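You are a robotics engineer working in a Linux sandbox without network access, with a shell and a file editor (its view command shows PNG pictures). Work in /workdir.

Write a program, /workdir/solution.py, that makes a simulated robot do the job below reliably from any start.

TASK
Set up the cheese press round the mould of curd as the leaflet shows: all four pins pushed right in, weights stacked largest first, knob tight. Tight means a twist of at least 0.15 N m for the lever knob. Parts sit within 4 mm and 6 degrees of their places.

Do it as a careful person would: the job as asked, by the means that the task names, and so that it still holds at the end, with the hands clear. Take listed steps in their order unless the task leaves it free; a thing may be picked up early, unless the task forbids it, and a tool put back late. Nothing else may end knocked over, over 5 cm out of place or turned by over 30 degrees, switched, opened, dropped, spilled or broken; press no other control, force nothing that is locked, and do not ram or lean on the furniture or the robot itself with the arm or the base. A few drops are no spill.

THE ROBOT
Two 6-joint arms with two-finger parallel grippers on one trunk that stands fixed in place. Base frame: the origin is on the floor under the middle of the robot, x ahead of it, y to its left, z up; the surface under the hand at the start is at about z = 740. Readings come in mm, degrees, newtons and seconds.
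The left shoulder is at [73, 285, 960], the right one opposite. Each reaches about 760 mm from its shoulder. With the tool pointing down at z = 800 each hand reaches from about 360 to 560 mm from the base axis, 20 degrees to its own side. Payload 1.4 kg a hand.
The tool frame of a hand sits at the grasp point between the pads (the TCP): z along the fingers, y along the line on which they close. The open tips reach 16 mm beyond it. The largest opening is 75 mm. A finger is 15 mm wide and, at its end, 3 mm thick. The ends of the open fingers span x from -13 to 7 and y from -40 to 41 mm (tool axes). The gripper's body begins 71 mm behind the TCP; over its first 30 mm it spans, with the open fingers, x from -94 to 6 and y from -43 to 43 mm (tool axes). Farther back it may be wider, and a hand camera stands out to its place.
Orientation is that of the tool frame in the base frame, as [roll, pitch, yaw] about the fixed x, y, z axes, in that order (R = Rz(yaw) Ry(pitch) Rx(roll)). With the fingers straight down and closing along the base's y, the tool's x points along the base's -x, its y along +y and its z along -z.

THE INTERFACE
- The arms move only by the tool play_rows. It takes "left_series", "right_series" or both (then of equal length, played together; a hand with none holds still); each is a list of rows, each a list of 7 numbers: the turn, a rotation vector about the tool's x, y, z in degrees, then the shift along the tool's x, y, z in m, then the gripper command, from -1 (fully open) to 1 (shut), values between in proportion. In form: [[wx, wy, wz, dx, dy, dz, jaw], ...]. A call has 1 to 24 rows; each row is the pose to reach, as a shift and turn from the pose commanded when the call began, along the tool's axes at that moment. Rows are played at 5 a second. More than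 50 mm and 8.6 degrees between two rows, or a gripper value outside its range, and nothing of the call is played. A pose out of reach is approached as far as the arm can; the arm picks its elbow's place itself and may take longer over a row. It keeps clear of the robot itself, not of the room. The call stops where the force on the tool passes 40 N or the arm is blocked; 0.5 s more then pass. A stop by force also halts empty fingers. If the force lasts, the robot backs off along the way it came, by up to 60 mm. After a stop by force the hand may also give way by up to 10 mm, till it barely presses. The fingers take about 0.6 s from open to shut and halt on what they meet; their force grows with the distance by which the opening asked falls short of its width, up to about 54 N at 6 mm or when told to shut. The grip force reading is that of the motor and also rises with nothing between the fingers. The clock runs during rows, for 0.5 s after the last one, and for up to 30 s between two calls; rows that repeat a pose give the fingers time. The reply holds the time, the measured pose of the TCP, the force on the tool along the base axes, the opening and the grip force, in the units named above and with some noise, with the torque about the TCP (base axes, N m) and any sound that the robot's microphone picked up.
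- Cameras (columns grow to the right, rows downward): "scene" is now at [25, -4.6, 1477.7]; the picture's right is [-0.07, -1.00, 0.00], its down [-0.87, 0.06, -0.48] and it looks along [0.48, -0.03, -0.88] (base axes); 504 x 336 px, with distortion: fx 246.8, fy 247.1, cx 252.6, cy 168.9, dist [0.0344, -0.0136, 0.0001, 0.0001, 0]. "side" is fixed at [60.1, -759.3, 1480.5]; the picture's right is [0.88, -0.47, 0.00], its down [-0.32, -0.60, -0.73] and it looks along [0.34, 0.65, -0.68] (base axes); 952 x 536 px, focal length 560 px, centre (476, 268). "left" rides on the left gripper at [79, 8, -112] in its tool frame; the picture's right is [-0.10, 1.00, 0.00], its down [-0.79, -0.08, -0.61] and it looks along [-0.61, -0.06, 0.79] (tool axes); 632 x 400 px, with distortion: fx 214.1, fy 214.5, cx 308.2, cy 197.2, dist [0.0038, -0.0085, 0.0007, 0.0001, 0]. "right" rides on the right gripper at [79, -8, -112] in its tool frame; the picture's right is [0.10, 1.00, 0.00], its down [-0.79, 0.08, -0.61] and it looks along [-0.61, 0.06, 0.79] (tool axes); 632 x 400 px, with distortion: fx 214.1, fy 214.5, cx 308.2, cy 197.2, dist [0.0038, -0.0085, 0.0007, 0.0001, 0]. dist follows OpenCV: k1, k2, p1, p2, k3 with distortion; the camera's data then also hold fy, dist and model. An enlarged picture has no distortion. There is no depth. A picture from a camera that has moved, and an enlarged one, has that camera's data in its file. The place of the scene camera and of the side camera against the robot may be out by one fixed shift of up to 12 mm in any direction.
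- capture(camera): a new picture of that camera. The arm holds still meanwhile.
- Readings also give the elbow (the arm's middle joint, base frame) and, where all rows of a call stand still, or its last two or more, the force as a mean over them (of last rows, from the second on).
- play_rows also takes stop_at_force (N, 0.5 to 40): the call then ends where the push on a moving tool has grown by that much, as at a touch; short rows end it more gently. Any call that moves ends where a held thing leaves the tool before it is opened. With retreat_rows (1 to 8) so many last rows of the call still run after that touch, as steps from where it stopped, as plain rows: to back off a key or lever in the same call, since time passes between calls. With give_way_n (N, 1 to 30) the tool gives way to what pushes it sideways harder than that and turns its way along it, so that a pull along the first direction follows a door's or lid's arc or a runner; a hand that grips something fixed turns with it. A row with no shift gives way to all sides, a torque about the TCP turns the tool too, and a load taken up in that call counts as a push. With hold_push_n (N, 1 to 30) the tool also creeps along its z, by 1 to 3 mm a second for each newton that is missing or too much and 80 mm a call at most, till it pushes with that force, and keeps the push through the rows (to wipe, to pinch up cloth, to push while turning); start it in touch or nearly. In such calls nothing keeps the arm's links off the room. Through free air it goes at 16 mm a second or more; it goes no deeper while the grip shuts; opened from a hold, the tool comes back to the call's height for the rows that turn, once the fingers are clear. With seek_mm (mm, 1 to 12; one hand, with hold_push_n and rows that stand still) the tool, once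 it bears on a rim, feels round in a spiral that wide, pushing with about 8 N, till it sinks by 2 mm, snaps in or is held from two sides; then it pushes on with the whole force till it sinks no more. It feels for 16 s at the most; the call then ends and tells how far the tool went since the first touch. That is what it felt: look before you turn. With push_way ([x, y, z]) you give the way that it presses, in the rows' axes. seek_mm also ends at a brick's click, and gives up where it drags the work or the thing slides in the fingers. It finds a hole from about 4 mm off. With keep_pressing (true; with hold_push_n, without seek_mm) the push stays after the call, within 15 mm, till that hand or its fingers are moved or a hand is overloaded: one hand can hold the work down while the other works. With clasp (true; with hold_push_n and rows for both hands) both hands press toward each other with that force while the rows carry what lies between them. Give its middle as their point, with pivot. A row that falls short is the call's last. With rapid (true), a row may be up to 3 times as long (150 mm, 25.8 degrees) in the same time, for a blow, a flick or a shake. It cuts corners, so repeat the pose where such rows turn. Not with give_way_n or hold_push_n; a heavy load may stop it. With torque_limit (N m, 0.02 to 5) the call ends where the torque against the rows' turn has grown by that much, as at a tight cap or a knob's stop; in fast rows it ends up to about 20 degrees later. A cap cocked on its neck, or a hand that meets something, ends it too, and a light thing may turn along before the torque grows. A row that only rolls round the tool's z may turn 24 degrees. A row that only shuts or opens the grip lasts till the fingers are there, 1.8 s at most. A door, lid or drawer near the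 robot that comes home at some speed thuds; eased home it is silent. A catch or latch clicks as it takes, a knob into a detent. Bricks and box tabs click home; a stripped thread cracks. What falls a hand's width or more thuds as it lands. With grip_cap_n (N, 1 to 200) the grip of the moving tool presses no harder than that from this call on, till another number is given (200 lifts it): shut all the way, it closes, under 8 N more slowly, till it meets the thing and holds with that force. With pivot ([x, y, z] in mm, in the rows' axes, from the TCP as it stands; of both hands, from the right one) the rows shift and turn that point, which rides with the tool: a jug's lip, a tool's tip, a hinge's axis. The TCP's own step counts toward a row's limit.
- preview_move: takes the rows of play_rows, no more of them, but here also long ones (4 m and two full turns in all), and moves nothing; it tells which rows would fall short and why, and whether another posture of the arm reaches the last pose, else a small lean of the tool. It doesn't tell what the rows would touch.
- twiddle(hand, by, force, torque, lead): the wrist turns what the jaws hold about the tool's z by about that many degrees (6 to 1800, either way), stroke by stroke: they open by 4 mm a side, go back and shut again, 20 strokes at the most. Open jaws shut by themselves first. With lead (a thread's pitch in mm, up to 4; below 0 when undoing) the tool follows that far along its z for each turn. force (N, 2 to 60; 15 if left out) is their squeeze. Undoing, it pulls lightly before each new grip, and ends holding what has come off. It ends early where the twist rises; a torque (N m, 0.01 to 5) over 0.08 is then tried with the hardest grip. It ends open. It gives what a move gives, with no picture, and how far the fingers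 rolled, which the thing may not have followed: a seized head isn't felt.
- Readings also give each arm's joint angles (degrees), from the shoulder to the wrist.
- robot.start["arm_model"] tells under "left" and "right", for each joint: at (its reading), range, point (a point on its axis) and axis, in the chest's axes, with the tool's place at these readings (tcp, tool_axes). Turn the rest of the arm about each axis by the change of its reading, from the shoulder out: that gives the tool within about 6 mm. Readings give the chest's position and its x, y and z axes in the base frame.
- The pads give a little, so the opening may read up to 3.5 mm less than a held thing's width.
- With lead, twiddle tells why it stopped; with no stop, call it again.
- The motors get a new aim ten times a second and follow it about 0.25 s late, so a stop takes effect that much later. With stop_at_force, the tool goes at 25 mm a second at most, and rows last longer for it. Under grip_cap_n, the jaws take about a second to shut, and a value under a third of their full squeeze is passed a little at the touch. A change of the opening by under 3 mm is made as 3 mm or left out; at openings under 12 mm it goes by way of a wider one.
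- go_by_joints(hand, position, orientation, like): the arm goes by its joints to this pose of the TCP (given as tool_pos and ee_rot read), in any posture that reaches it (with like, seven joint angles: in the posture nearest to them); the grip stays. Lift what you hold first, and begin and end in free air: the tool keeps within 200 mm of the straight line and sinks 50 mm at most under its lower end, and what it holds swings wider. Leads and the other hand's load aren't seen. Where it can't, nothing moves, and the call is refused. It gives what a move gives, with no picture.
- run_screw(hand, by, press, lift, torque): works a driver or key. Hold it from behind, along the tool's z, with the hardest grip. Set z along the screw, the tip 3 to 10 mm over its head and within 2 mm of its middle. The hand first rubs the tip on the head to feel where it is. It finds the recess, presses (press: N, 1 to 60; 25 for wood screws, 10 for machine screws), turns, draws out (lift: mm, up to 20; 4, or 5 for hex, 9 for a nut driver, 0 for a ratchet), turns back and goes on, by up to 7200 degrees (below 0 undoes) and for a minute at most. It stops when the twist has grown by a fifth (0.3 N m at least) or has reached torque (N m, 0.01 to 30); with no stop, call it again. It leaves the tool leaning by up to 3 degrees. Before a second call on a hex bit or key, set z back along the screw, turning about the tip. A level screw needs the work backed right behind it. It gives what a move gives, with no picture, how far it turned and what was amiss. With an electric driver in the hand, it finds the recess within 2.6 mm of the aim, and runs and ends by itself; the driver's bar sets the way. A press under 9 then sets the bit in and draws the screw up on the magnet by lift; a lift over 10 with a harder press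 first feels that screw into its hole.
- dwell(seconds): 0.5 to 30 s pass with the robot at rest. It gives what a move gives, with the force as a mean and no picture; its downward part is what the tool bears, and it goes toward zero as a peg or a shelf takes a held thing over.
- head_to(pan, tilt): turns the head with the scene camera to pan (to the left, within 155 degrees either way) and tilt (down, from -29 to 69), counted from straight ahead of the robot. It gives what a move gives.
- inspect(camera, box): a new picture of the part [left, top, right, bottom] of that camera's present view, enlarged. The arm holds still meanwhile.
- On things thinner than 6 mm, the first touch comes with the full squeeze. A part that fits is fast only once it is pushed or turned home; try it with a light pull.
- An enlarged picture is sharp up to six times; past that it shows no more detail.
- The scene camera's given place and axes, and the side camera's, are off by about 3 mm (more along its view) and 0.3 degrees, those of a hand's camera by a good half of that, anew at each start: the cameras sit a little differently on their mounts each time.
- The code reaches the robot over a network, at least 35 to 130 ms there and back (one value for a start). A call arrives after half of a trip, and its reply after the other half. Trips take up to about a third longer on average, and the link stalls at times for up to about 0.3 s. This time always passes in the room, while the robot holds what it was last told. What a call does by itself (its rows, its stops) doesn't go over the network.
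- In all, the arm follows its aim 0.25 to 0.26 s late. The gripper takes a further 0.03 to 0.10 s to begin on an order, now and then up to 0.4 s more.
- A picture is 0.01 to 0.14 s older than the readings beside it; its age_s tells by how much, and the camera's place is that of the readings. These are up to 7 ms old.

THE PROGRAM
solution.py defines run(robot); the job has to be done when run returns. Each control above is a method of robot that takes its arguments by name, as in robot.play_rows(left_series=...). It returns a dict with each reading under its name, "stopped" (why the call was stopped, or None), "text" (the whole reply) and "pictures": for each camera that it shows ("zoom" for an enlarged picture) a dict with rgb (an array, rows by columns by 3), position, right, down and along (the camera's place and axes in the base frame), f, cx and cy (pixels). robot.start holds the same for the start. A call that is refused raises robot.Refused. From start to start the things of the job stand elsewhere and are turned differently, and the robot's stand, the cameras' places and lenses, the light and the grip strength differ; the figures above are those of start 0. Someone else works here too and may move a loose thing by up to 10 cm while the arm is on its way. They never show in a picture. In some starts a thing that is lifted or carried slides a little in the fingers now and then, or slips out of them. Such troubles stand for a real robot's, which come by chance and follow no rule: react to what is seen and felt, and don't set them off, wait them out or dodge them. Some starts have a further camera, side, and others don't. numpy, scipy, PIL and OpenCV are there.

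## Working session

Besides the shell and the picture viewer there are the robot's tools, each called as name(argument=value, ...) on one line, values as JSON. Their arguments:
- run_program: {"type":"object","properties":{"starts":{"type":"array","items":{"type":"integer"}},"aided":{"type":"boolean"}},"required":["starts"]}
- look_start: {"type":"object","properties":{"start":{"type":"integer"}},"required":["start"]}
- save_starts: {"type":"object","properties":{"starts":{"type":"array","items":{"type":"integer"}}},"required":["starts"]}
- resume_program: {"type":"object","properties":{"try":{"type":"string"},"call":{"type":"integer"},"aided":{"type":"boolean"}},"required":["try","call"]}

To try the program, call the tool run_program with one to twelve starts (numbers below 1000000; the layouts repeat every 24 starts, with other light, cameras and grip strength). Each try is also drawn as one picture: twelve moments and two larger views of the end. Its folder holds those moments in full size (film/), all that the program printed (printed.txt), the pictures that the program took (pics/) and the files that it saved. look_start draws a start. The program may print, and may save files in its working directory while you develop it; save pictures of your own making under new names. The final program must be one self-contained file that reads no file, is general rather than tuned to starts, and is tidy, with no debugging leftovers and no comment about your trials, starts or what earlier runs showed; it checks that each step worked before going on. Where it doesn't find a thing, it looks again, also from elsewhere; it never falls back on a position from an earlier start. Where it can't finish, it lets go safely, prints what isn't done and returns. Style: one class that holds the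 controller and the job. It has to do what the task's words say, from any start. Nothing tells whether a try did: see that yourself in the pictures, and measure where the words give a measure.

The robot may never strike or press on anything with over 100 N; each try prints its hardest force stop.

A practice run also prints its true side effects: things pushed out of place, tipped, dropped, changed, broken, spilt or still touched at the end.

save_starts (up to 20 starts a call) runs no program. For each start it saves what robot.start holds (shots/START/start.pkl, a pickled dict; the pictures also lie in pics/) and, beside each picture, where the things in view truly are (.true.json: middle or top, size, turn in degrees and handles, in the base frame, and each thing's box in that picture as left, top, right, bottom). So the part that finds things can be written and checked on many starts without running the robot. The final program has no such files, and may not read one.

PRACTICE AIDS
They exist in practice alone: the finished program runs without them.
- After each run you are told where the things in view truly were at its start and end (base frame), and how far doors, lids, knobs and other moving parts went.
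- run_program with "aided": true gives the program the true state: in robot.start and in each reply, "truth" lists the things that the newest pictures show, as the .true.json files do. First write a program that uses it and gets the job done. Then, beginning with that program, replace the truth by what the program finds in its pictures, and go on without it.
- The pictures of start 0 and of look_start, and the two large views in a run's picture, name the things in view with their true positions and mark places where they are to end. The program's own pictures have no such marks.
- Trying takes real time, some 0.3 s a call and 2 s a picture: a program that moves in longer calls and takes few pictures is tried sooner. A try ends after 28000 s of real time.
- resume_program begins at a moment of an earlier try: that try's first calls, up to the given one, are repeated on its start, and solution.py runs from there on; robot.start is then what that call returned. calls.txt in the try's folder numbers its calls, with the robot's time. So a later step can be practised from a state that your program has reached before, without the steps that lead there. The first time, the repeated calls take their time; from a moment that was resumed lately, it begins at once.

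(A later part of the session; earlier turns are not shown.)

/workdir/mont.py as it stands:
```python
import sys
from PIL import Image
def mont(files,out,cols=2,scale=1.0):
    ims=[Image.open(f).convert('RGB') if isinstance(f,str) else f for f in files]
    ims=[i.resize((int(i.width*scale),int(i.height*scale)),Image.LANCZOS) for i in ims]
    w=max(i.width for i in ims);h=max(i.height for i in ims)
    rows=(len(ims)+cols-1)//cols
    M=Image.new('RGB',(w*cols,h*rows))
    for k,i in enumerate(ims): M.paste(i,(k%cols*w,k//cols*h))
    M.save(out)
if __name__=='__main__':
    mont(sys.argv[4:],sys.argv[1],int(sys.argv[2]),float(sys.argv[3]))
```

```bash
cd /workdir && cat src/e_plan.py
```

```text
# ------------------------------------------------------------------------------------------- planning

PAD = np.array([1.0, 0.0, 12.0])  # the point of the tool that is put on the line where the pads meet a part
HOVER, KNOB_OPENING = 55.0, 54.0
ROUND = ("pan", "mould", "follower", "plunger", "knob", *WEIGHTS)
PIN_ALONG_Y = turn(Z * 90)
# For a part that has toppled: the angles about its x at which it can lie, the height and width at which to pinch it,
# and the lean from which it drops back on its underside.
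TUMBLES = {kind: Record(angles=angles, height=height, width=width, lean=lean) for kind, angles, height, width, lean in [
    ("mould", [90], 60, 3, 30), ("follower", [123], 30, 34, 45), ("bar", [90], 9, 18, 45), ("plunger", [90], 55, 20, 0),
    ("lever", [90, -90], 10, 20, 30), ("knob", [80, 180], 21, 32, 0),
    *[(name, [90], 6, 2 * radius, 45) for name, radius in WEIGHTS.items()]]}


def hand_spheres(arm, opening):
    """Spheres (centre and radius) that cover a hand, its wrist and its camera, with more room the farther back."""
    rows = [(x, y, -86, 18) for x in (-77, -55, -33, -11) for y in (-26, 0, 26)]
    rows += [(-44, 0, -125, 33), (-44, 0, -166, 38), (87, 8 * arm.side, -122, 20)]
    rows += [(x, x * arm.side / 11, -120, 8) for x in (0, 20, 40, 60)]
    for z in (14.7, 11.5, 8, 4, 0, -5, -11, -18, -27, -38, -50, -62):
        low, radius = np.interp(z, FINGER[:, 0], FINGER[:, 1]), np.interp(z, FINGER[:, 0], FINGER[:, 2]) / 2
        rows += [(x, side * (opening / 2 + radius), z, radius)
                 for x in np.linspace(low + radius, 6 - radius, 4) for side in (-1, 1)]
    rows = np.array(rows, float)
    rows[:, 3] += 0.04 * (16 - rows[:, 2])
    return rows


def part_spheres(form, place):
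    """Points that outline a part at a pose, as spheres without size."""
    points = np.vstack(form.edges[:, :3])
    _, first = np.unique(np.round(points / max(form.radius / 8, 6)), axis=0, return_index=True)
    return np.c_[carry(place, points[first]), np.zeros(len(first))]


def gaps_between(things, centres, radii, reach=30.0):
    """The least gap between each set of spheres and the things, up to reach."""
    points, radii = centres.reshape(-1, 3).T.copy(), np.broadcast_to(radii, centres.shape[:-1]).ravel()
    gaps, low, high = np.full(len(radii), reach), points.min(1), points.max(1)
    for thing in things:
        form, middle, back = thing.form, carry(thing.pose, thing.form.centre), inverse(thing.pose)
        if np.linalg.norm(middle - np.clip(middle, low, high)) < form.radius + radii.max() + reach:
            local = back[:3, :3] @ points + back[:3, 3:]
            outside = np.maximum(form.low[:, None] - local, local - form.high[:, None]).max(0)
            near = np.flatnonzero(outside - radii < gaps)
            if len(near):
                gaps[near] = np.minimum(gaps[near], distance(form, local[:, near].T) - radii[near])
    return gaps.reshape(centres.shape[:-1]).min(-1)


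def room_for(arm, angles, spheres, things):
    """The least gap that an arm keeps from the things, the table and its own upper arm, at each set of angles."""
    tools, joints, axes = chain(arm, angles)
    centres = tools[:, :3, :3] @ spheres[:, :3].T + tools[:, :3, 3:]
    upper, offsets = joints[:, 2] - joints[:, 1], centres - joints[:, 1, :, None]
    along = np.clip(upper[:, None] @ offsets / arm.links[1] ** 2, 0, 1)
    own = (np.linalg.norm(offsets - along * upper[..., None], axis=1) - spheres[:, 3] - 50).min(1)
    forearm = [joints[:, 2] + share * (joints[:, 3] - joints[:, 2]) for share in (0.4, 0.7, 1.0)]
    centres = np.concatenate([centres, np.stack([*forearm, joints[:, 4] + 55 * axes[:, 4]], 2)], 2).swapaxes(1, 2)
    radii = np.r_[spheres[:, 3], 50, 50, 50, 46]
    return np.min([own, (centres[..., 2] - TABLE - radii).min(1), gaps_between(things, centres, radii)], 0)


def strain(arm, angles):
    """A cost for postures near joint limits, a straight elbow or a folded wrist; endless beyond them."""
    spare, angles = leeway(arm, angles), np.nan_to_num(angles)
    return np.where(spare < 5, np.inf, 8 / np.maximum(spare - 3, 1) + (np.maximum(55 - angles[..., 2], 0) / 22) ** 2
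                    + (angles[..., 4] / 55) ** 4)


def rate(arm, tools, ways, lengths, openings, things):
    """The cost of each tool pose for a hand that backs straight away from it, against its way, by the lengths."""
    spheres = np.unique(np.vstack([hand_spheres(arm, opening) for opening in np.atleast_1d(openings)]), axis=0)
    tools = np.repeat(tools[:, None], len(lengths), 1)
    tools[..., :3, 3] -= np.reshape(ways, (-1, 1, 3)) * np.array(lengths, float)[:, None]
    angles = angles_for(arm, tools)
    cost = strain(arm, angles).max(1)
    for k in range(len(lengths)):
        fine = np.flatnonzero(cost < np.inf)
        if len(fine):
            _, first, same = np.unique(angles[fine, k].round(1), axis=0, return_index=True, return_inverse=True)
            room = room_for(arm, angles[fine[first], k], spheres, things)[same.ravel()]
            cost[fine] += np.where(room < 1, np.inf, (2.0 if k else 1.0) / np.maximum(room, 1))
    return cost


def hold_at(low, heading, tilt):
    """The tool pose that puts the pads over a point, with the fingertips just down to its height."""
    lift = 4 * np.cos(np.radians(tilt)) + 5 * abs(np.sin(np.radians(tilt)))
    return aim(np.add(low, lift * Z), heading, tilt) @ pose(-PAD)


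def toppled(part):
    return part.kind in TUMBLES and part.pose[2, 2] < 0.8


def grasps_of(part):
    """The ways to take a part as it lies: tool poses in its axes, with the widths, the opening and their costs.

    The costs are shaken up after each mishap with the part, so that other ways get their turn.
    """
    kind, around, tilts = part.kind, range(0, 360, 15), range(-20, 51, 5)
    if toppled(part):
        height, width = TUMBLES[kind].height, TUMBLES[kind].width
        across, tilts, opening = part.pose[:3, 0 if kind in ROUND else 2], range(-55, 56, 5), min(width + 24, 75)
        spots = [(carry(part.pose, (side, 0, height)) - 5 * Z, bearing(across) + k, width, 0)
                 for side in ((-40.5, 40.5) if kind == "mould" else (0,)) for k in (-90, 90)]
    elif kind in ("pan", "mould"):
        radius, height = (56.5, 11 + 2 * (part.mishaps % 2)) if kind == "pan" else (40.5, 50)
        spots = [(turn(Z * heading) @ Y * radius * side + Z * height, heading, 3, 0)
                 for heading in around for side in (-1, 1)]
        opening = 30
    elif kind in ("bar", "lever"):
        width, tilts = 50 if kind == "bar" else 16, range(-45, 51, 5)
        spots = [((x, 0, height), heading, width, abs(x) / 25 + height / 8)
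                 for x in (-30, -15, 0, 15, 30) for heading in (0, 180) for height in (4, 8)]
        opening = width + 22
    elif kind == "frame":
        spots = [((x, 0, height), heading, 42 if heading % 180 == 0 else 24, (x < 0) * 3 + (heading % 180 == 0))
                 for x in POSTS for height in (85, 115) for heading in (90, 270, 0, 180)]
        spots += [((x, 0, 190), heading, 30, (x < 0) * 3 + 1.5) for x in POSTS for heading in (0, 180)]
        opening, tilts = 70, range(0, 81, 10)
    elif kind == "pin":
        low = carry(part.pose, (-31.5, 0, 0)) - 6.2 * Z
        spots, opening = [(low, bearing(part.pose[:, 0]) + k, 16, 0) for k in (0, 180)], 32
    else:
        width, height = dict(follower=(34, 24), plunger=(20, 55), knob=(30.5, 15)).get(kind) or (2 * WEIGHTS[kind], 2.5)
        around = range(0, 360, 60) if kind == "knob" else around
        spots, opening = [((0, 0, height), heading, width, 0) for heading in around], min(width + 22, 75)
    rows = [(hold_at(low, heading, tilt), width, cost + (0 if kind == "frame" else ((tilt - 20) / 35) ** 2))
            for low, heading, width, cost in spots for tilt in tilts]
    tools, widths, costs = map(np.array, zip(*rows))
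    costs += np.random.default_rng(part.mishaps).uniform(0, 0.6 * max(part.mishaps - 1, 0), len(costs))
    return Record(tools=inverse(part.pose) @ tools if kind == "pin" or toppled(part) else tools, widths=widths,
                  costs=costs, opening=opening)


def seat(goals, way=-Z, depth=0.0):
    """A place for a part: the poses that will do, the way in, and how far before its end the part meets a rim."""
    return Record(goals=np.array(goals), way=np.array(way, float), depth=depth)


def alike(kind, place):
    """The poses of a part that look the same as this one."""
    period = 15 if kind in ROUND else 180 if kind == "bar" else 360
    return [place @ upright((0, 0, 0), yaw) for yaw in range(0, 360, period)]


def leg_costs(arm, grasps, target, things, openings, wanted=True):
    """For each grasp, the least cost of coming to a seat with it and leaving, and the goal that gives it."""
    costs = np.full((len(target.goals), len(grasps.tools)), np.inf)
    wanted = np.broadcast_to(wanted, costs.shape)
    if wanted.any():
        lengths = (0, target.depth / 2 + 10, target.depth + 25)
        costs[wanted] = rate(arm, (target.goals[:, None] @ grasps.tools)[wanted], target.way, lengths, openings, things)
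    return costs.min(0), costs.argmin(0)


def pick_costs(arm, part, grasps, things, way=-Z):
    return grasps.costs + leg_costs(arm, grasps, seat([part.pose], way, HOVER - 25), [*things, part], grasps.opening)[0]


def in_seat(part, target):
    """Whether a part is in a seat or on its rim."""
    offset = target.goals[0][:3, 3] - part.pose[:3, 3]
    short = offset @ target.way
    return -6 < short < target.depth + 14 and np.linalg.norm(offset - short * target.way) < 15


def best_carry(arms, part, target, things):
    """The cheapest arm and grasp that take a part from where it lies to a seat, or None."""
    grasps, seated, best = grasps_of(part), in_seat(part, target) and not toppled(part), None
    ways = (part.pose @ grasps.tools)[:, :3, 2]
    ways = ways if toppled(part) else np.broadcast_to(target.way if seated else -Z, ways.shape)
    for arm in arms:
        picks = pick_costs(arm, part, grasps, things, ways)
        places, goals = leg_costs(arm, grasps, target, things, grasps.widths[0] + np.array([0, 12]), picks < np.inf)
        k = (picks + places).argmin()
        if picks[k] + places[k] < (best.cost if best else np.inf):
            best = Record(arm=arm, cost=picks[k] + places[k], grasp=grasps.tools[k], way=ways[k], width=grasps.widths[k],
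                          opening=grasps.opening, goal=target.goals[goals[k]], seated=seated)
    return best


def copy_at(thing, place):
    return Record(**{**vars(thing), "pose": place})


def surroundings(part, point):
    """Points that span what a close look at a point of a part should show."""
    return carry(part.pose, point) + 0.75 * min(part.form.radius, 40) * np.vstack([np.eye(3), -np.eye(3)])


def free_spots(part, things, on_table, room):
    """Poses in which a part can lie on the table with room about it."""
    yaws = [0] if part.kind in ROUND else range(-90, 90 if part.kind == "bar" else 270, 30)
    spots = np.array([upright((x, y, TABLE), yaw) for x in range(240, 620, 30) for y in range(-690, 700, 30)
                      for yaw in yaws]) @ lying(part.kind)
    points = np.einsum("nij,mj->nmi", spots[:, :3, :3], part_spheres(part.form, pose())[:, :3]) + spots[:, None, :3, 3]
    fine = on_table(points).all(1)
    return spots[fine][gaps_between(things, points[fine], 0.0, 40.0) > room]


def best_relay(arms, part, target, things, spots, later=None):
    """The cheapest carry to a spot from which the part can go on to its seat, among the things as they are later."""
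    laid, later = copy_at(part, resting(part.kind, (0, 0), 0)), later or things
    first, second = grasps_of(part), grasps_of(laid)
    there, onward = np.full((2, len(spots)), np.inf)
    for arm in arms:
        seats = leg_costs(arm, second, target, later, second.widths[0] + np.array([0, 12]))[0] if target else 0
        for total, grasps, costs in ((there, first, pick_costs(arm, part, first, things)),
                                     (onward, second, second.costs + seats)):
            for k in np.flatnonzero(costs < costs.min() + 2.5):
                np.minimum(total, costs[k] + strain(arm, angles_for(arm, spots @ grasps.tools[k])), out=total)
    guess = there + onward + np.linalg.norm(spots[:, :3, 3] - part.pose[:3, 3], axis=1) / 500
    best = None
    for _ in range(25):
        k = guess.argmin()
        if guess[k] >= (best.cost - 1.0 if best else np.inf):
            break
        plan = best_carry(arms, part, seat(alike(part.kind, spots[k])), things)
        rest = plan and best_carry(arms, copy_at(part, spots[k]), target or seat([spots[k]]), later)
        if rest and plan.cost + rest.cost < (best.cost if best else np.inf):
            best, plan.cost = plan, plan.cost + rest.cost
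        guess += 0.6 * (np.linalg.norm(spots[:, :3, 3] - spots[k, :3, 3], axis=1) < 50)
        guess[k] = np.inf
    return best


def best_spot(arm, things, spots):
    """The pose in which an arm can best lay down what it holds, or None."""
    nearest = np.argsort(np.linalg.norm(spots[:, :3, 3] - arm.held.pose[:3, 3], axis=1))[:400]
    goals = np.array([goal for spot in spots[nearest] for goal in alike(arm.held.kind, spot)[::3]]).reshape(-1, 4, 4)
    costs = rate(arm, goals @ inverse(arm.in_hand), -Z, (0, HOVER), arm.width + 12, things)
    return goals[(costs + np.linspace(0, 1, len(costs))).argmin()] if (costs < np.inf).any() else None


def best_righting(arms, part, things, spots, direct=False):
    """The carry that sets a toppled part upright or nearly so, or else lays it where the next carry can."""
    places = [place for spot in spots for place in alike(part.kind, spot)[::2]]
    places = np.random.default_rng(part.mishaps).permutation(np.reshape(places, (-1, 4, 4)))[:300]
    tumble, sign = TUMBLES[part.kind], 1 if part.kind in ROUND else np.sign(part.pose[2, 1])
    for lean in range(0, tumble.lean + 1, 15):
        plan = best_carry(arms, part, seat(places @ pose(Z * lean / 6) @ lying(part.kind, sign * lean)), things)
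        if plan:
            return plan
    lean = max(tumble.angles[0], angle_between(part.pose[:3, 2], Z) - 75)
    for goal in () if direct else places[:60] @ lying(part.kind, sign * lean):
        plan = best_carry(arms, part, seat([goal]), things)
        if plan and plan.cost < 8 and best_righting(arms, copy_at(part, goal), things, spots, True):
            return plan
    return None


def frame_ways(start, stand):
    """Lists of poses that take the frame to its stand: it is shifted first if it has to be turned round."""
    yaw = bearing(start[:, 0])
    change, shift = wrap(bearing(stand[:, 0]) - yaw), stand[:3, 3] - start[:3, 3]
    shares = np.linspace(0, 1, int(np.linalg.norm(shift) / 20) + 2)
    if abs(change) < 45:
        return [np.array([upright(start[:3, 3] + share * shift, yaw + share * change) for share in shares])]
    return [np.array([upright(start[:3, 3] + share * shift, yaw) for share in shares]
                     + [upright(stand[:3, 3], yaw + angle) for angle in np.linspace(0, total, int(abs(total) / 8) + 2)[1:]])
            for total in (change, change - 360 * np.sign(change)) if abs(total) < 215]


def frame_gaps(places, thing):
    """How near the frame's base comes to a thing at each of its places."""
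    base = np.array([(x, y, 8) for x in np.linspace(-160, 160, 17) for y in np.linspace(-75, 75, 9)])
    return gaps_between([thing], np.einsum("nij,mj->nmi", places[:, :3, :3], base) + places[:, None, :3, 3], 0.0, 40.0)


def best_stand(arms, frame, things, movable):
    """Where the frame should stand for the hands to reach all of it, at little cost in clearing the way."""
    stands = np.array([frame.pose] + [upright((x, y, TABLE), yaw) for x in range(385, 510, 15)
                                      for y in range(-150, 340, 15) for yaw in range(-120, -59, 10)])
    needs = [[aim((AXIS, 0, 255), heading, tilt) for heading in (0, 180) for tilt in (28, 35, 42)]] * 3
    needs += [[aim((x, -95, z + 5), 90, tilt) for tilt in (32, 42)] for x, z in HOLES]
    needs += [[aim((120, 0, 305), heading, tilt) for heading in range(0, 181, 30) for tilt in (25, 35)]] * 2
    farther = pose(12 * X) @ stands[:, None]
    cost = sum(np.min([strain(arm, angles_for(arm, farther @ tools)).min(1) for arm in arms], 0) for tools in needs)
    cost += np.r_[0, 2 + np.linalg.norm(stands[1:, :3, 3] - frame.pose[:3, 3], axis=1) / 200]
    cost += np.abs(wrap(np.degrees(np.arctan2(stands[:, 1, 0], stands[:, 0, 0])) + 90)) / 40
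    best = Record(cost=np.inf)
    for k in np.argsort(cost):
        if cost[k] >= best.cost:
            break
        way = np.vstack(frame_ways(frame.pose, stands[k]))
        gaps = [(thing, frame_gaps(way, thing)) for thing in things]
        blocking = [thing for thing, gap in gaps if gap.min() < min(18, gap[0] - 1) or gap[-1] < min(28, gap[0] - 1)]
        total = cost[k] + sum(1 + thing.form.radius / 200 if thing.kind in movable else np.inf for thing in blocking)
        if total < best.cost:
            best = Record(cost=total, pose=stands[k], way=way, blocking=blocking)
    return best if best.cost < np.inf else None


def best_haul(arms, frame, stand, things):
    """The arm and grasp that take the frame farthest toward its stand, with the poses that it goes through."""
    grasps, best = grasps_of(frame), None
    picks = frame.pose @ grasps.tools
    for arm, way in itertools.product(arms, frame_ways(frame.pose, stand)):
        costs = grasps.costs + rate(arm, picks, picks[:, :3, 2], (0, 20, HOVER + 20), grasps.opening, [*things, frame])
        for k in np.flatnonzero(costs < np.inf):
            tools = way @ grasps.tools[k]
            along = rate(arm, tools, tools[:, :3, 2], (0, HOVER), grasps.opening, things)
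            angles = angles_for(arm, tools)
            leads = torques(arm, angles, 9.81 * MASS["frame"] * Z, carry(inverse(grasps.tools[k]), MASS_CENTRE["frame"]))
            along += (np.abs(leads / STIFFNESS).max(1) / 10.5) ** 8
            along[leeway(arm, angles - [0, 4, 3, 11, 0, 0]) < 2] = np.inf
            along = np.maximum.accumulate(along)
            left = len(way) - 1 - np.arange(len(way))
            total = costs[k] + along + 4 * (left > 0) + 0.5 * left
            total[:min(3, len(way) - 1)] = np.inf
            if total.min() < (best.cost if best else np.inf):
                best = Record(arm=arm, cost=total.min(), grasp=grasps.tools[k], way=picks[k, :3, 2], width=grasps.widths[k],
                              opening=grasps.opening, places=way[:total.argmin() + 1], seated=False)
    return best


def best_stroke(arms, knob, things):
    """The arm and the tool poses, in the knob's place, of the longest stroke that turns it clockwise."""
    best = Record(gain=0)
    for arm, tilt in itertools.product(arms, range(20, 41, 5)):
        tools = np.array([hold_at(Z * 15, heading, tilt) for heading in range(180, -180, -8)])
        costs = rate(arm, pose(knob.pose[:3, 3]) @ tools, -Z, (0, -7, 30), KNOB_OPENING, things)
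        for first, count in itertools.product(range(len(tools)), range(6, 20)):
            gain = count - 1.5 * costs[first:first + count].max() if first + count <= len(tools) else 0
            if gain > best.gain:
                best = Record(gain=gain, arm=arm, tools=tools[first:first + count])
    return best if best.gain else None


def seat_of(name, parts):
    """Where the leaflet puts a part."""
    frame, lever = parts["frame"].pose, parts["lever"].pose
    if name.startswith("pin"):
        x, z = HOLES[int(name[3:])]
        face = -25 if z < 170 else -15
        return seat([frame @ pose((x, face + 21.5, z), PIN_ALONG_Y)], frame[:3, 1], 71.5 + face)
    if name in WEIGHTS or name == "knob":
        height = THREAD_START if name == "knob" else LEVER_HEIGHT + 12 * list(WEIGHTS).index(name)
        return seat(alike(name, lever @ pose((SPINDLE, 0, height))), -lever[:3, 2], 82 - height)
    parent, offset, depth = dict(
        pan=("frame", (AXIS, 0, BASE_TOP), 6.4), mould=("pan", (0, 0, 4), 5), follower=("mould", (0, 0, 40), 30),
        bar=("frame", (AXIS, 0, SHOULDER), POST_TOP - SHOULDER), plunger=("frame", (AXIS, 0, 106), 46),
        lever=("frame", (POSTS[0] - PIVOT, 0, 179.5), POST_TOP - 179.5))[name]
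    return seat(alike(name, parts[parent].pose @ pose(offset)), -Z, depth)


def lying(kind, tumble=0):
    """The pose of a part on level ground at the origin, tumbled by an angle about its x."""
    rotation = turn(Y * 4.3 if kind == "pin" else X * tumble)
    return pose(-Z * (SHAPES[kind].edges[:, :3] @ rotation[2]).min(), rotation)


def resting(kind, position, yaw):
    """The pose in which a part is laid on the table."""
    return upright((*position[:2], TABLE), yaw) @ lying(kind)


def line(arm, start, end, step=12.0):
    """Joint angles that take the tool straight from one pose to another."""
    length, angle = apart(start, end)
    count = int(max(length / step, angle * 3 / step)) + 1
    return angles_for(arm, np.array([between(start, end, k / count) for k in range(1, count + 1)]))


def marks(arm, angles):
    """Three points that ride with the tool and tell how far it moves."""
    return tool_at(arm, angles)[..., :3, :] @ np.array([(0, 0, 0, 1), (0, 0, -250, 1), (200, 0, 0, 1)]).T


def spread_out(arm, corners, step):
    """Joint angles along straight lines through corners, with the tool moving by about step from one to the next."""
    dense = np.vstack([np.linspace(a, b, 30, endpoint=False) for a, b in zip(corners, corners[1:])] + [corners[-1]])
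    gone = np.r_[0, np.cumsum(np.linalg.norm(np.diff(marks(arm, dense), axis=0), axis=1).max(1) + 1e-6)]
    stops = np.linspace(0, gone[-1], int(gone[-1] / step) + 2)
    return np.array([np.interp(stops, gone, column) for column in dense.T]).T


def route(arm, start, goal, spheres, things, level, seed):
    """Corners of a free way between two postures, or None; level is a direction of the tool to keep upward."""
    ends = np.array([start, goal])
    tight = room_for(arm, ends, spheres, things)

    def crowding(angles):
        away = np.linalg.norm(marks(arm, angles)[:, None] - marks(arm, ends), axis=2).max(2)
        room, wanted = room_for(arm, angles, spheres, things), (tight - 1.5 + 0.15 * away).min(1)
        tipped = level is not None and tool_at(arm, angles)[:, 2, :3] @ level < np.cos(np.radians(15))
        return np.where((room < np.minimum(wanted, 10)) | tipped, np.inf, np.maximum(np.minimum(wanted, 24) - room, 0))

    def crowding_along(a, b):
        return crowding(spread_out(arm, [a, b], 22)).max()

    if crowding_along(start, goal) < 2:
        return ends
    rng, count = np.random.default_rng(seed), 400
    tools = tool_at(arm, start + np.clip(rng.uniform(-0.4, 1.4, (count, 1)), 0, 1) * (goal - start))
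    rise = rng.uniform(0, 1, (count, 1)) ** 1.5 * np.maximum(1150 - tools[:, 2:3, 3], 80)
    inward = (arm.base - tools[:, :3, 3]) * (1, 1, 0) * rng.uniform(-0.1, 0.45, (count, 1)) * np.minimum(rise / 80, 1)
    back = tools[:, :3, 2] * np.maximum(rng.uniform(-200, 130, (count, 1)), 0)
    tools[:, :3, 3] += rise * (Z + rng.normal(size=(count, 3)) * (0.2, 0.2, 0)) + inward - back
    nodes = angles_for(arm, tools) + rng.normal(size=(count, 6)) * rise / 50 * (level is None)
    aside = [turn(Z * (heading + 20 * seed)) @ (1, 0, 0.2 * seed) for heading in range(0, 360, 60) if seed]
    near = [shifted(end, length * way) for end in tool_at(arm, ends) for way in (Z, -end[:3, 2], *aside)
            for length in (50, 110, 180)]
    nodes = np.vstack([angles_for(arm, near), nodes])
    nodes = nodes[leeway(arm, nodes) > 3]
    nodes = np.vstack([ends, nodes[crowding(nodes) < 1 + 4 * seed][:90 + 20 * seed]]) if len(nodes) else ends
    lengths = np.linalg.norm((nodes[:, None] - nodes) * (2, 2, 2, 1, 1, 0.5), axis=2)
    costs, tried, best, least = 5 + lengths + lengths ** 2 / 30, set(), None, np.inf
    while len(tried) < 500:
        (_, bound, *_), before = dijkstra(costs, indices=0, return_predecessors=True)
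        if bound * (1.1 + len(tried) / 100) >= least:
            break
        way = [1]
        while way[0] > 0:
            way.insert(0, before[way[0]])
        for i, j in {(min(pair), max(pair)) for pair in zip(way, way[1:])} - tried:
            costs[i, j] = costs[j, i] = costs[i, j] + 15 * crowding_along(nodes[i], nodes[j])
            tried.add((i, j))
        if costs[way[:-1], way[1:]].sum() < least:
            best, least = way, costs[way[:-1], way[1:]].sum()
    if best is None:
        return None
    for corner in best[1:-1]:
        k = best.index(corner)
        if crowding_along(nodes[best[k - 1]], nodes[best[k + 1]]) < 2:
            best.remove(corner)
    return nodes[best]
```

```bash
cd /workdir && cat dev.py d8.py wb.py lib.py sub.py
```

```text
import pickle,time,os,traceback,glob,sys
from PIL import Image
np.set_printoptions(precision=1,suppress=True,linewidth=200)
NAMES={'press frame':'frame','whey pan':'pan','cheese mould':'mould','follower disc':'follower','guide bar':'bar','plunger rod':'plunger','press lever':'lever','steel pin':'pin','black weight':'black','red weight':'red','green weight':'green','yellow weight':'yellow','lever knob':'knob'}
T0=time.time(); LOG=open('log.txt','w',buffering=1)
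import builtins
def log(*a): builtins.print('[%d %.0f]'%(Spy.n,time.time()-T0),*a,file=LOG)
class Spy:
    n=0; truth=None; t=0; last=None
    def __init__(s,r): s.r=r; s.start=r.start; s.Refused=r.Refused; Spy.t=r.start.get('time_s')
    def __getattr__(s,k):
        def f(**kw):
            r=getattr(s.r,k)(**kw); Spy.n+=1; Spy.t=r.get('time_s',Spy.t)
            if 'left_force' in r: Spy.last={k:v for k,v in r.items() if k!='pictures'}
            if r.get('pictures') and 'truth' in r: Spy.truth=r['truth']
            if r.get('stopped') or 'out of reach' in r.get('text',''): log('STOPPED',r.get('stopped'),[l for l in r['text'].split('\n') if not l.startswith(('left_','right_','chest','head','time'))])
            for l in r.get('text','').split('\n'):
                if 'sound' in l.lower() or 'heard' in l.lower(): log('SOUND',l[:200])
            return r
        return f
def overlay(view,things,screens,k=1.5):
    im=cv2.resize(np.clip(view.rgb,0,255).astype(np.uint8),None,fx=k,fy=k,interpolation=cv2.INTER_CUBIC)
    e=visible_edges(view,things,screens,gap=3)
    for p,c in zip(e.pixel,e.contrast):
        q=np.round((p+.5)*k-.5).astype(int); im[q[1]:q[1]+1,q[0]:q[0]+1]=(0,255,0) if c.any() else (255,0,255)
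    return cv2.resize(im,(948,600))
def wrap_method(name,after=None,before=None):
    global log
    old=getattr(CheesePress,name)
    def f(self,*a,**k):
        b=before and before(self,*a,**k)
        r=old(self,*a,**k)
        try: after and after(self,r,b,*a,**k)
        except Exception as e: log('DEVERR',name,repr(e))
        return r
    f.__name__=name; setattr(CheesePress,name,f)
def slim(t): return Record(kind=t.kind,name=getattr(t,'name',t.kind),pose=t.pose.copy(),mounted=getattr(t,'mounted',False))
def rel(t):
    f=[u for u in Spy.truth if u['name']=='press frame']
    return carry(inverse(upright((*f[0]['centre'][:2],740),f[0]['yaw'])),t['centre']) if f else t['centre']
def pre_look(self,arm,*a,**k):
    for t in self.things: t.seen=0; t.support=0
    return self.tool(arm),arm.held and arm.in_hand.copy(),[slim(t) for t in self.things if t.kind not in UNMODELLED]
def post_look(self,r,b,arm,focus=None,spots=(),seated=False,width=1.0):
    views,(hand,)=r; shown=[t for t in self.things if t.kind not in UNMODELLED]
    Image.fromarray(np.hstack([overlay(v,shown,[hand]) for v in views[-3:]] if len(views)<4 else [overlay(v,shown,[hand]) for v in (views[0],views[1],views[3])])).save('L%04d.jpg'%Spy.n,quality=88)
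    pickle.dump(dict(views=[Record(**{**vars(v),'rgb':v.rgb.astype(np.uint8),'slopes':{}}) for v in views],hand=hand.pose,opening=arm.opening,before=b,things=[slim(t) for t in shown],held=arm.held and arm.held.name,truth=Spy.truth,link=arm.link),open('L%04d.pkl'%Spy.n,'wb'))
    m='look %s hand %s %s'%(arm.name[0],hand.pose[:3,3]-b[0][:3,3],turn_of(hand.pose@inverse(b[0])))
    if arm.held: d=arm.in_hand@inverse(b[1]); m+=' held %s %s'%(carry(d,PAD)-PAD,turn_of(d))
    if focus: o=[t for t in b[2] if t.name==focus.name][0]; m+=' focus %s %s'%(focus.pose[:3,3]-o.pose[:3,3],turn_of(focus.pose@inverse(o.pose)))
    if seated and Spy.truth: m+=' TRUE %s est %s'%([(rel(t),t['tilt']) for t in Spy.truth if NAMES[t['name']]==focus.kind and t['centre'][2]>765][-1:],carry(inverse(self.parts['frame'].pose),carry(focus.pose,focus.form.centre)))
    log(m,' '.join('%s:%d/%.2f'%(getattr(t,'name',t.kind)[:4],t.seen,t.support) for t in shown if t.kind=='frame' or t is focus or t is arm.held))
wrap_method('look',post_look,pre_look)
wrap_method('grip',lambda s,r,b,part,plan:log('gripped',part.name,plan.arm.name,'opening',plan.arm.opening,'width',plan.width,'cost %.1f'%plan.cost,'tilt %.0f'%angle_between(s.tool(plan.arm)[:3,2],-Z),'q',plan.arm.motor.round()))
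QUIET=[1]
wrap_method('run_up',lambda s,r,b,arm,tool,way:QUIET[0] or log('  run_up',carry(tool,PAD)-carry(s.tool(arm),PAD),turn_of(tool@inverse(s.tool(arm))),'m %.2f'%arm.drag.mean[12]))
def st(s,arm,target): return 'short %.1f lat %s F %s'%(s.short_of(arm.held,target),((carry(arm.held.pose,target.leads)-carry(target.goal,target.leads))@target.across.T).ravel(),np.array(Spy.last[arm.name+'_force']))+' rot %s'%turn_of(arm.held.pose@inverse(target.goal))
wrap_method('feed',lambda s,r,b,arm,target,aside:log(' fed',st(s,arm,target)))
def tg(s,arm): return s.aim_at(arm.held,arm.held.pose)
def near(s,arm): return arm.held and arm.held.kind!='frame' and apart(tg(s,arm).goal,arm.held.pose)[0]<100
wrap_method('plunge',lambda s,r,b,arm,*a:near(s,arm) and log('   plunged depth',tg(s,arm).depth,st(s,arm,tg(s,arm))),lambda s,arm,*a:near(s,arm) and log('   gate',st(s,arm,tg(s,arm))))
wrap_method('travel',lambda s,r,b,arm,tool,*a:log('travel',arm.name,tool[:3,3].round(),'miss',tool[:3,3]-s.tool(arm)[:3,3],'m %.2f'%arm.drag.mean[12]))
wrap_method('leave_seated',lambda s,r,b,*a:log('SEATED',b.name,s.sits_right(b),'short %.1f'%s.short_of(b,s.aim_at(b,b.pose))),lambda s,arm,*a:arm.held)
wrap_method('find',lambda s,r,b,part,*a:log('FOUND',part.name,part.pose[:3,3],part.pose[:3,2],'TRUE',[(t['centre'],t['tilt']) for t in Spy.truth or [] if NAMES[t['name']]==part.kind]),lambda s,part,*a:log('FIND',part.name,part.pose is not None and part.pose[:3,3]))
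wrap_method('look_at_knob',lambda s,r,b,*a:log('knob gap %.1f'%r))
wrap_method('haul',lambda s,r,b,frame,plan:log('HAULED',frame.pose[:2,3],bearing(frame.pose[:,0]),'wanted',plan.places[-1][:2,3],bearing(plan.places[-1][:,0])))
wrap_method('rub',lambda s,r,b,arm,target,*a:log('   rubbed',st(s,arm,target)),lambda s,arm,target,*a:log('   stuck %.1f'%s.short_of(arm.held,target)))
def save(job,tag):
    d={k:v for k,v in vars(job).items() if k!='robot'}
    for v in [job.head]+[a.lens for a in job.arms]:
        if v: v.slopes={}
    pickle.dump((Spy.n,d),open('S%04d_%s.pkl'%(Spy.n,tag),'wb')); log('==== state',tag,'t',Spy.t)
def begin(robot,state=None):
    robot=Spy(robot)
    if not state: return CheesePress(robot)
    job=CheesePress.__new__(CheesePress); Spy.n,d=pickle.load(open(state,'rb')); vars(job).update(d); job.robot=robot
    for t in [*job.parts.values(),*job.fixtures]: t.form=SHAPES.get(t.kind,t.form); vars(t).setdefault('mishaps',0); [vars(t).setdefault(k,False) for k in('lost','askew','doubtful')]
    if isinstance(job.table,np.ndarray): job.table=Record(lines=job.table,area=WORK_AREA,height=0,colour=0)
    return job
def world(job): log('WORLD',' '.join('%s(%.0f,%.0f,%.0f)'%(t.kind,*carry(t.pose,t.form.centre)[:2],bearing(t.pose[:,0])) for t in job.things))
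def print(*a):
    tb=sys.exc_info()[2]; log('PRINT',*a,tb and '@'+'/'.join(f.name for f in traceback.extract_tb(tb) if f.name!='f') or '')
log('wall',time.strftime('%H:%M:%S'),'cpus',os.cpu_count(),os.getcwd())
class Halt(Exception): pass
def go(robot,state=None,stop=None):
    job=begin(robot,state); P=CheesePress.persist
    def persist(self,step,*parts):
        tag=parts[0].name if parts else step.__name__
        if step==self.tighten: tag='tighten'
        elif (state and step==self.survey) or (parts and parts[0].mounted): return True
        if tag in('frame','pan'): world(self)
        if parts: save(self,tag)
        if tag==stop: raise Halt
        return P(self,step,*parts)
    CheesePress.persist=persist
    try: job.work()
    except Halt: pass
    except Exception: log(traceback.format_exc())
    import resource; log('RSS',resource.getrusage(0).ru_maxrss//1024,'cpu %.0f'%time.process_time(),'t',Spy.t)
    return job
_views=CheesePress.table_views
def table_views(self):
    v=_views(self)
    if self.table is not None: pickle.dump(dict(views=[Record(**{**vars(x),'rgb':x.rgb.astype(np.uint8),'slopes':{}}) for x in v],things=[slim(t) for t in self.things if t.kind!='stranger'],table=self.table,truth=Spy.truth),open('T%04d.pkl'%Spy.n,'wb'))
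    return v
CheesePress.table_views=table_views
JL=open('joints.pkl','wb')
_play=CheesePress.play
def play(self,arm,commands,**k):
    m0=arm.motor.copy(); r=_play(self,arm,commands,**k)
    pickle.dump(dict(n=Spy.n,arm=arm.name,m0=m0,cmds=np.array(commands),m1=angles_for(arm,self.read_pose(r,arm)),drag=arm.drag.mean.copy(),F=r[arm.name+'_force'],M=r[arm.name+'_moment'],t=r['time_s'],q=r[arm.name+'_joint angles'],op=r[arm.name+'_opening']),JL); JL.flush()
    return r
CheesePress.play=play
_note=CheesePress.note
def note(self,reply,mover=None,path=()):
    if mover: pickle.dump(dict(want=path[-1].copy()),JL)
    return _note(self,reply,mover,path)
CheesePress.note=note
def run(robot):
    job=begin(robot); job.survey(); world(job)
    rng=np.random.default_rng(int(abs(job.parts['frame'].pose[1,3])*1000))
    names=['pin0','pin3','knob','plunger','follower','mould','pan','bar','lever','black','red','green','yellow','knob','lever']
    for name in list(dict.fromkeys(rng.permutation(names)))[:6]:
        part=job.parts[name]; todo=[1]
        def step(part):
            job.set_upright(part)
            spots=free_spots(part,job.others(part),job.on_table,32)
            spots=spots[(np.abs(spots[:,1,3]-job.parts['frame'].pose[1,3])<480)&(spots[:,0,3]>300)]
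            spots=spots[rng.permutation(len(spots))[:8]]
            plan=best_carry(job.arms,part,seat([g for s in spots for g in alike(part.kind,s)[::3]]),job.others(part))
            if not plan: raise Trouble('no plan')
            job.take(part,plan); arm=plan.arm
            if todo:
                todo.pop(); base=rng.random()<0.35 and part.form.radius<60
                for k in range(200):
                    h=rng.uniform(40,220); goal=shifted(plan.goal,h*Z)
                    if base and k<150: goal[:2,3]=carry(job.parts['frame'].pose,(rng.uniform(100,140),rng.uniform(-45,45),0))[:2]; goal[2,3]+=30
                    tool=goal@inverse(arm.in_hand); t=rng.uniform(-45,45)
                    tool=about(tool[:3,3],t*(tool[:3,0] if part.kind in('bar','lever') else tool[:3,1])*(part.kind!='mould'))@tool
                    q=angles_for(arm,tool)
                    if leeway(arm,q)>10 and room_for(arm,q[None],job.spheres(arm),job.others(part))[0]>25: break
                job.travel(arm,tool); log('DROP',name,'h %.0f tilt %.0f base %d'%(h,t,base),carry(part.pose,part.form.centre))
                if part.kind in('pan','mould'): job.rest(arm,8,grip_cap_n=1)
                held=arm.held; arm.held=None; arm.jaw=1-min(arm.width+10,75)/37.5
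                job.slide(arm,shifted(tool,(*rng.normal(size=2)*10,15)),free=False,grip_cap_n=200); arm.jaw=1; arm.held=held; job.rest(arm,5)
            job.lay(arm,plan.goal); job.look(arm,part); log('LAID',name,'%.2f'%part.support,[(t['centre'],t['tilt']) for t in Spy.truth if NAMES[t['name']]==part.kind][:4])
        try:
            ok=job.persist(step,part); log('RESULT',name,ok)
            if not ok:
                job.persist(job.stand_clear)
                if part.lost: part.lost=False; part.pose=None
        except Exception: log(traceback.format_exc()); break
    job.persist(job.stand_clear); job.table_views()
ATTEMPTS=4
_sw=search_widely
def search_widely(views,kind,known,floors):
    r=_sw(views,kind,known,floors)
    pickle.dump(dict(views=[Record(**{k:v for k,v in {**vars(x),'rgb':x.rgb.astype(np.uint8),'slopes':{}}.items() if k!='shares'}) for x in views],kind=kind,known=[Record(kind=getattr(t,'kind','hand'),pose=t.pose,form=t.form if getattr(t,'kind','hand') in('hand','stranger') else None) for t in known],floors=floors,truth=Spy.truth),open('W%04d.pkl'%Spy.n,'wb'))
    log('  searched',kind,len(views),'%.2f'%r.score,r.pose is not None and (carry(r.pose,SHAPES[kind].centre),round(angle_between(r.pose[:3,2],Z))),getattr(r,'askew',None))
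    return r
from lib import *
def loadw(f):
    d=pickle.load(open(f,'rb'))
    for v in d['views']: v.rgb=v.rgb.astype(np.float32)
    for t in d['known']:
        if t.form is None: t.form=SHAPES[t.kind]
    return Record(**d)
def W(s,n): return loadw(sorted(glob.glob('runs/040_start%d/W*.pkl'%s),key=lambda f:abs(int(f[-8:-4])-n))[0])
import glob,pickle,sys,os,json
for _f in ('a_geom','b_parts','c_vision','d_arm','e_plan','f_search'): exec(open('/workdir/src/%s.py'%_f).read())
from PIL import Image
from mont import mont
np.set_printoptions(precision=2,suppress=True,linewidth=200)
def draw(view,things,screens=(),k=2,crop=None,gap=2.5):
    im=cv2.resize(np.clip(view.rgb,0,255).astype(np.uint8),None,fx=k,fy=k,interpolation=cv2.INTER_CUBIC)
    e=visible_edges(view,things,screens,gap=gap)
    for p,c in zip(e.pixel,e.contrast):
        q=np.round((p+.5)*k-.5).astype(int); im[q[1]:q[1]+1+(k>2),q[0]:q[0]+1+(k>2)]=(0,255,0) if c.any() else (255,0,255)
    if crop is not None: im=im[int(crop[1]*k):int(crop[3]*k),int(crop[0]*k):int(crop[2]*k)]
    return Image.fromarray(im)
NAMES={'press frame':'frame','whey pan':'pan','cheese mould':'mould','follower disc':'follower','guide bar':'bar','plunger rod':'plunger','press lever':'lever','steel pin':'pin','black weight':'black','red weight':'red','green weight':'green','yellow weight':'yellow','lever knob':'knob'}
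def truth(s):
    T={}
    for f in sorted(glob.glob(f'/workdir/shots/{s%24}/pics/*.true.json')):
        for t in json.load(open(f))['things']: T[(t['name'],tuple(t['centre']))]=t
    return list(T.values())
def true_things(T):
    out=[]
    for t in T:
        n=NAMES[t['name']];c=np.array(t['centre'])
        out.append(Record(name=n,kind=n,form=SHAPES[n],pose=upright(c,t['yaw']+90) if n=='pin' else upright([c[0],c[1],740],t['yaw'])))
    pins=[t for t in out if t.name=='pin']
    if len(pins)==4: out.append(Record(name='rack',kind='rack',form=SHAPES['rack'],pose=pose(np.mean([p.pose[:3,3] for p in pins],0)*[1,1,0]+Z*740,pins[0].pose[:3,:3])))
    return out
def read_pose(r,h): return pose(r[h+'_tool_pos'],Rotation.from_euler('xyz',r[h+'_ee_rot'],degrees=True).as_matrix())
def wire(im,view,thing,k=1,col=(0,255,0)):
    im=np.array(im)
    for pc in thing.form.pieces:
        px=(project(view,carry(thing.pose,pc.corners))[0]+.5)*k-.5
        cv2.polylines(im,[(cv2.convexHull(px.astype(np.float32))*16).astype(np.int32)],True,col,1,cv2.LINE_AA,4)
    return Image.fromarray(im)
def ray(v,px):
    f=(np.array(px,float)-v.middle)/v.focal
    g=f.copy()
    for _ in range(5):
        s=g@g; g=f/(1+v.bend[0]*s+v.bend[1]*s*s)
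    return unit(v.pose[:3,:3]@np.r_[g,1])
def onplane(v,px,z=740):
    r=ray(v,px); e=v.pose[:3,3]; return e+r*(z-e[2])/r[2]
def sideview(s,cam='side'):
    d=pickle.load(open(f'/workdir/shots/{s}/start.pkl','rb'))
    v=make_view(d['pictures'][cam]); th=true_things(truth(s))
    fit([v],th,[freedom([v],v.pose[:3,3],.4,8)],rough=True); return v
ORDER = ("pan", "mould", "follower", "bar", "pin0", "pin1", "plunger", "lever", "pin2", "pin3", *WEIGHTS, "knob")
def true_world(s):
    T=true_things(truth(s)); parts={}; fx=[Record(kind='robot',form=SHAPES['robot'],pose=pose())]; k=0
    for t in T:
        t.mounted=False; t.mishaps=0; t.lost=t.askew=t.doubtful=False
        if t.kind=='rack': fx.append(t)
        elif t.kind=='pin': t.name='pin%d'%k; parts[t.name]=t; k+=1
        else: parts[t.name]=t
    return parts,fx
def tilt_of(T): return np.degrees(np.arctan2(-T[2,0],-T[2,2]))
def rd(f): return open(f if '.' in f and f[1]!='_' else 'src/'+f).read()
def wr(f,s): open(f if '.' in f and f[1]!='_' else 'src/'+f,'w').write(s)
def sub(f,a,b,n=1):
    s=rd(f); assert s.count(a)>=1,(f,a); wr(f,s.replace(a,b) if n==0 else s.replace(a,b,n))
def cut(f,a,b,new):
    s=rd(f); i=s.index(a); j=s.index(b,i+1) if b else len(s); wr(f,s[:i]+new+s[j:])
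A,B,C,D,P,F,G,H='a_geom.py','b_parts.py','c_vision.py','d_arm.py','e_plan.py','f_search.py','g_control.py','h_job.py'
```

```bash
cd /workdir && ls runs | sed 's/_start.*//' | uniq -c | tr '\n' ' '; echo; du -sh runs; df -h . | tail -1; ls runs/00[1-9]_start1 2>/dev/null | head -40; for s in 7 9 11; do head -12 runs/040_start$s/log.txt | cut -c1-420; done
```

```text
      1 003       1 004       3 005       1 006       1 007       1 008       2 009       1 010       1 011       4 012       3 013       1 014       1 015       1 016       1 017       1 018       1 019       1 020       1 021       1 022       1 023       1 024       1 025       3 026       1 027       1 028       1 029       1 030       1 031       1 032       1 033       1 034       8 035       1 036       1 037       1 038      10 039      10 040 
5.8G	runs
/dev/vda        252G  9.4G   72G  12% /
runs/004_start1:
pics

runs/005_start1:
calls.txt
film
film.png
pics
printed.txt
solution.py
zoom.pkl
[0 0] wall 02:20:48 cpus 2 /workdir/runs/040_start7
[1 4] travel left [ 60. 560. 980.] miss [ 2.9  0.5 -1.1] m 0.00
[2 8] travel right [  60. -560.  980.] miss [ 4.6 -0.2 -0.8] m 0.00
[7 58] WORLD frame(487,241,-89) lever(238,278,-93) bar(355,225,92) pan(619,495,-0) mould(297,-75,-0) follower(446,638,-0) black(397,31,-0) red(553,-137,-0) green(504,34,-0) yellow(468,-136,-0) plunger(373,428,-0) knob(575,-212,21) pin(315,-122,8) pin(309,-81,8) pin(304,-39,8) pin(298,2,8) robot(36,0,0) leaflet(718,190,-15) rack(313,-59,8) stranger(394,560,0)
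[9 75] travel right [393.  30. 815.] miss [ 4.5 -5.6  1.7] m 0.00
[10 78] look r hand [-7.9 -6.1 -8.7] [-2.   0.4  4.1] focus [1.  4.9 0. ] [ 0.   0.  -0.2] fram:415/0.19 blac:107/0.08
[12 81] look r hand [ 0.4 -0.6  0. ] [-0.  -0.  -0.1] focus [-2.3  4.2  0. ] [0. 0. 0.] fram:0/0.00 blac:420/0.04
[12 81] FIND black [395.9  40.2 740. ]
[12 87]   searched black 1 1.05 (array([383.3,  30.3, 737.9]), 3) True
[12 87] FOUND black [383.3  30.7 731.9] [ 0.  -0.1  1. ] TRUE [([395.0, 27.0, 746.0], 0)]
[12 87] PRINT Mishap: the black had to be looked for anew. @persist/step/take/grip
[14 91] PRINT Mishap: no plan. @persist/step
[0 0] wall 02:20:48 cpus 2 /workdir/runs/040_start9
[1 4] travel left [ 60. 560. 980.] miss [ 1.1  1.2 -4. ] m 0.00
[2 9] travel right [  60. -560.  980.] miss [-0.3  0.   1.2] m 0.00
[7 61] WORLD frame(488,-35,-96) lever(247,-35,-91) bar(346,-21,85) pan(516,288,0) follower(475,441,-0) black(434,-256,0) red(517,-374,0) green(538,-294,0) yellow(387,-435,0) plunger(216,324,-0) knob(589,-504,32) pin(252,-441,1) pin(252,-400,1) pin(251,-358,1) pin(251,-317,1) robot(36,0,0) leaflet(700,-107,7) rack(258,-379,1) stranger(313,226,0) stranger(770,150,0)
[7 61] FIND mould False
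[13 100]   searched mould 5 0.75 (array([475.1, -41.6, 812. ]), 90) True
[14 108] travel left [ 300.  150. 1000.] miss [-0.1  1.1  4.3] m 0.00
[15 111] look l hand [-4.5  0.3  2.4] [-0.8 -1.6  0.2] fram:520/0.73
[15 120]   searched mould 1 0.89 (array([428.5,  35.6, 807.7]), 124) True
[15 120] FOUND mould [457.5  32.8 827.1] [-0.8  0.1 -0.6] TRUE [([301.0, 206.0, 775.0], 0)]
[16 128] travel left [ 60. 560. 980.] miss [-0.  -0.1  0.5] m 0.00
[17 133] travel right [ 431. -255.  815.] miss [1.8 1.2 2.8] m 0.00
[0 0] wall 02:21:17 cpus 2 /workdir/runs/040_start11
[1 5] travel left [ 60. 560. 980.] miss [ 0.3 -0.2 -1.2] m 0.00
[2 9] travel right [  60. -560.  980.] miss [-0.1  0.3  0.3] m 0.00
[7 67] WORLD frame(470,133,-93) lever(240,266,-87) bar(332,184,94) pan(528,379,0) mould(342,388,0) follower(330,556,0) black(332,-9,0) red(662,-181,0) green(571,-95,0) yellow(481,-235,0) knob(584,-308,35) pin(295,-248,15) pin(284,-208,15) pin(273,-168,15) pin(262,-128,15) robot(36,0,0) leaflet(711,150,-1) rack(285,-186,15)
[7 67] FIND plunger False
[13 91]   searched plunger 5 1.12 (array([442.6, 359.3, 750. ]), 90) True
[13 91] FOUND plunger [414.7 335.  750. ] [0.8 0.7 0. ] TRUE [([435.0, 353.0, 777.0], 0)]
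[14 98] travel right [ 580. -306.  827.] miss [ 0.1 -2.3  0.4] m 0.00
[15 100] look r hand [-5.  -3.5 -6.1] [-1.3  2.   2.3] focus [ 2.4 -3.2  0. ] [0.  0.  4.5] fram:0/0.00 knob:82/0.66
[17 104] look r hand [ 0.9 -2.6  1. ] [0.5 1.1 0.3] focus [ 1.4 -1.3  0. ] [0.  0.  0.1] fram:0/0.00 knob:85/0.64
[21 115] gripped knob right opening 29.7 width 30.5 cost 0.9 tilt 25 q [ 1. 53. 62. 38. -9. 22.]
[23 120] look r hand [ 1.7 -1.3  0.3] [-0.1 -0.   0.5] held [-0.7  0.  -0.4] [ 0.3 -0.  -0.2] fram:0/0.00 knob:85/0.63
```

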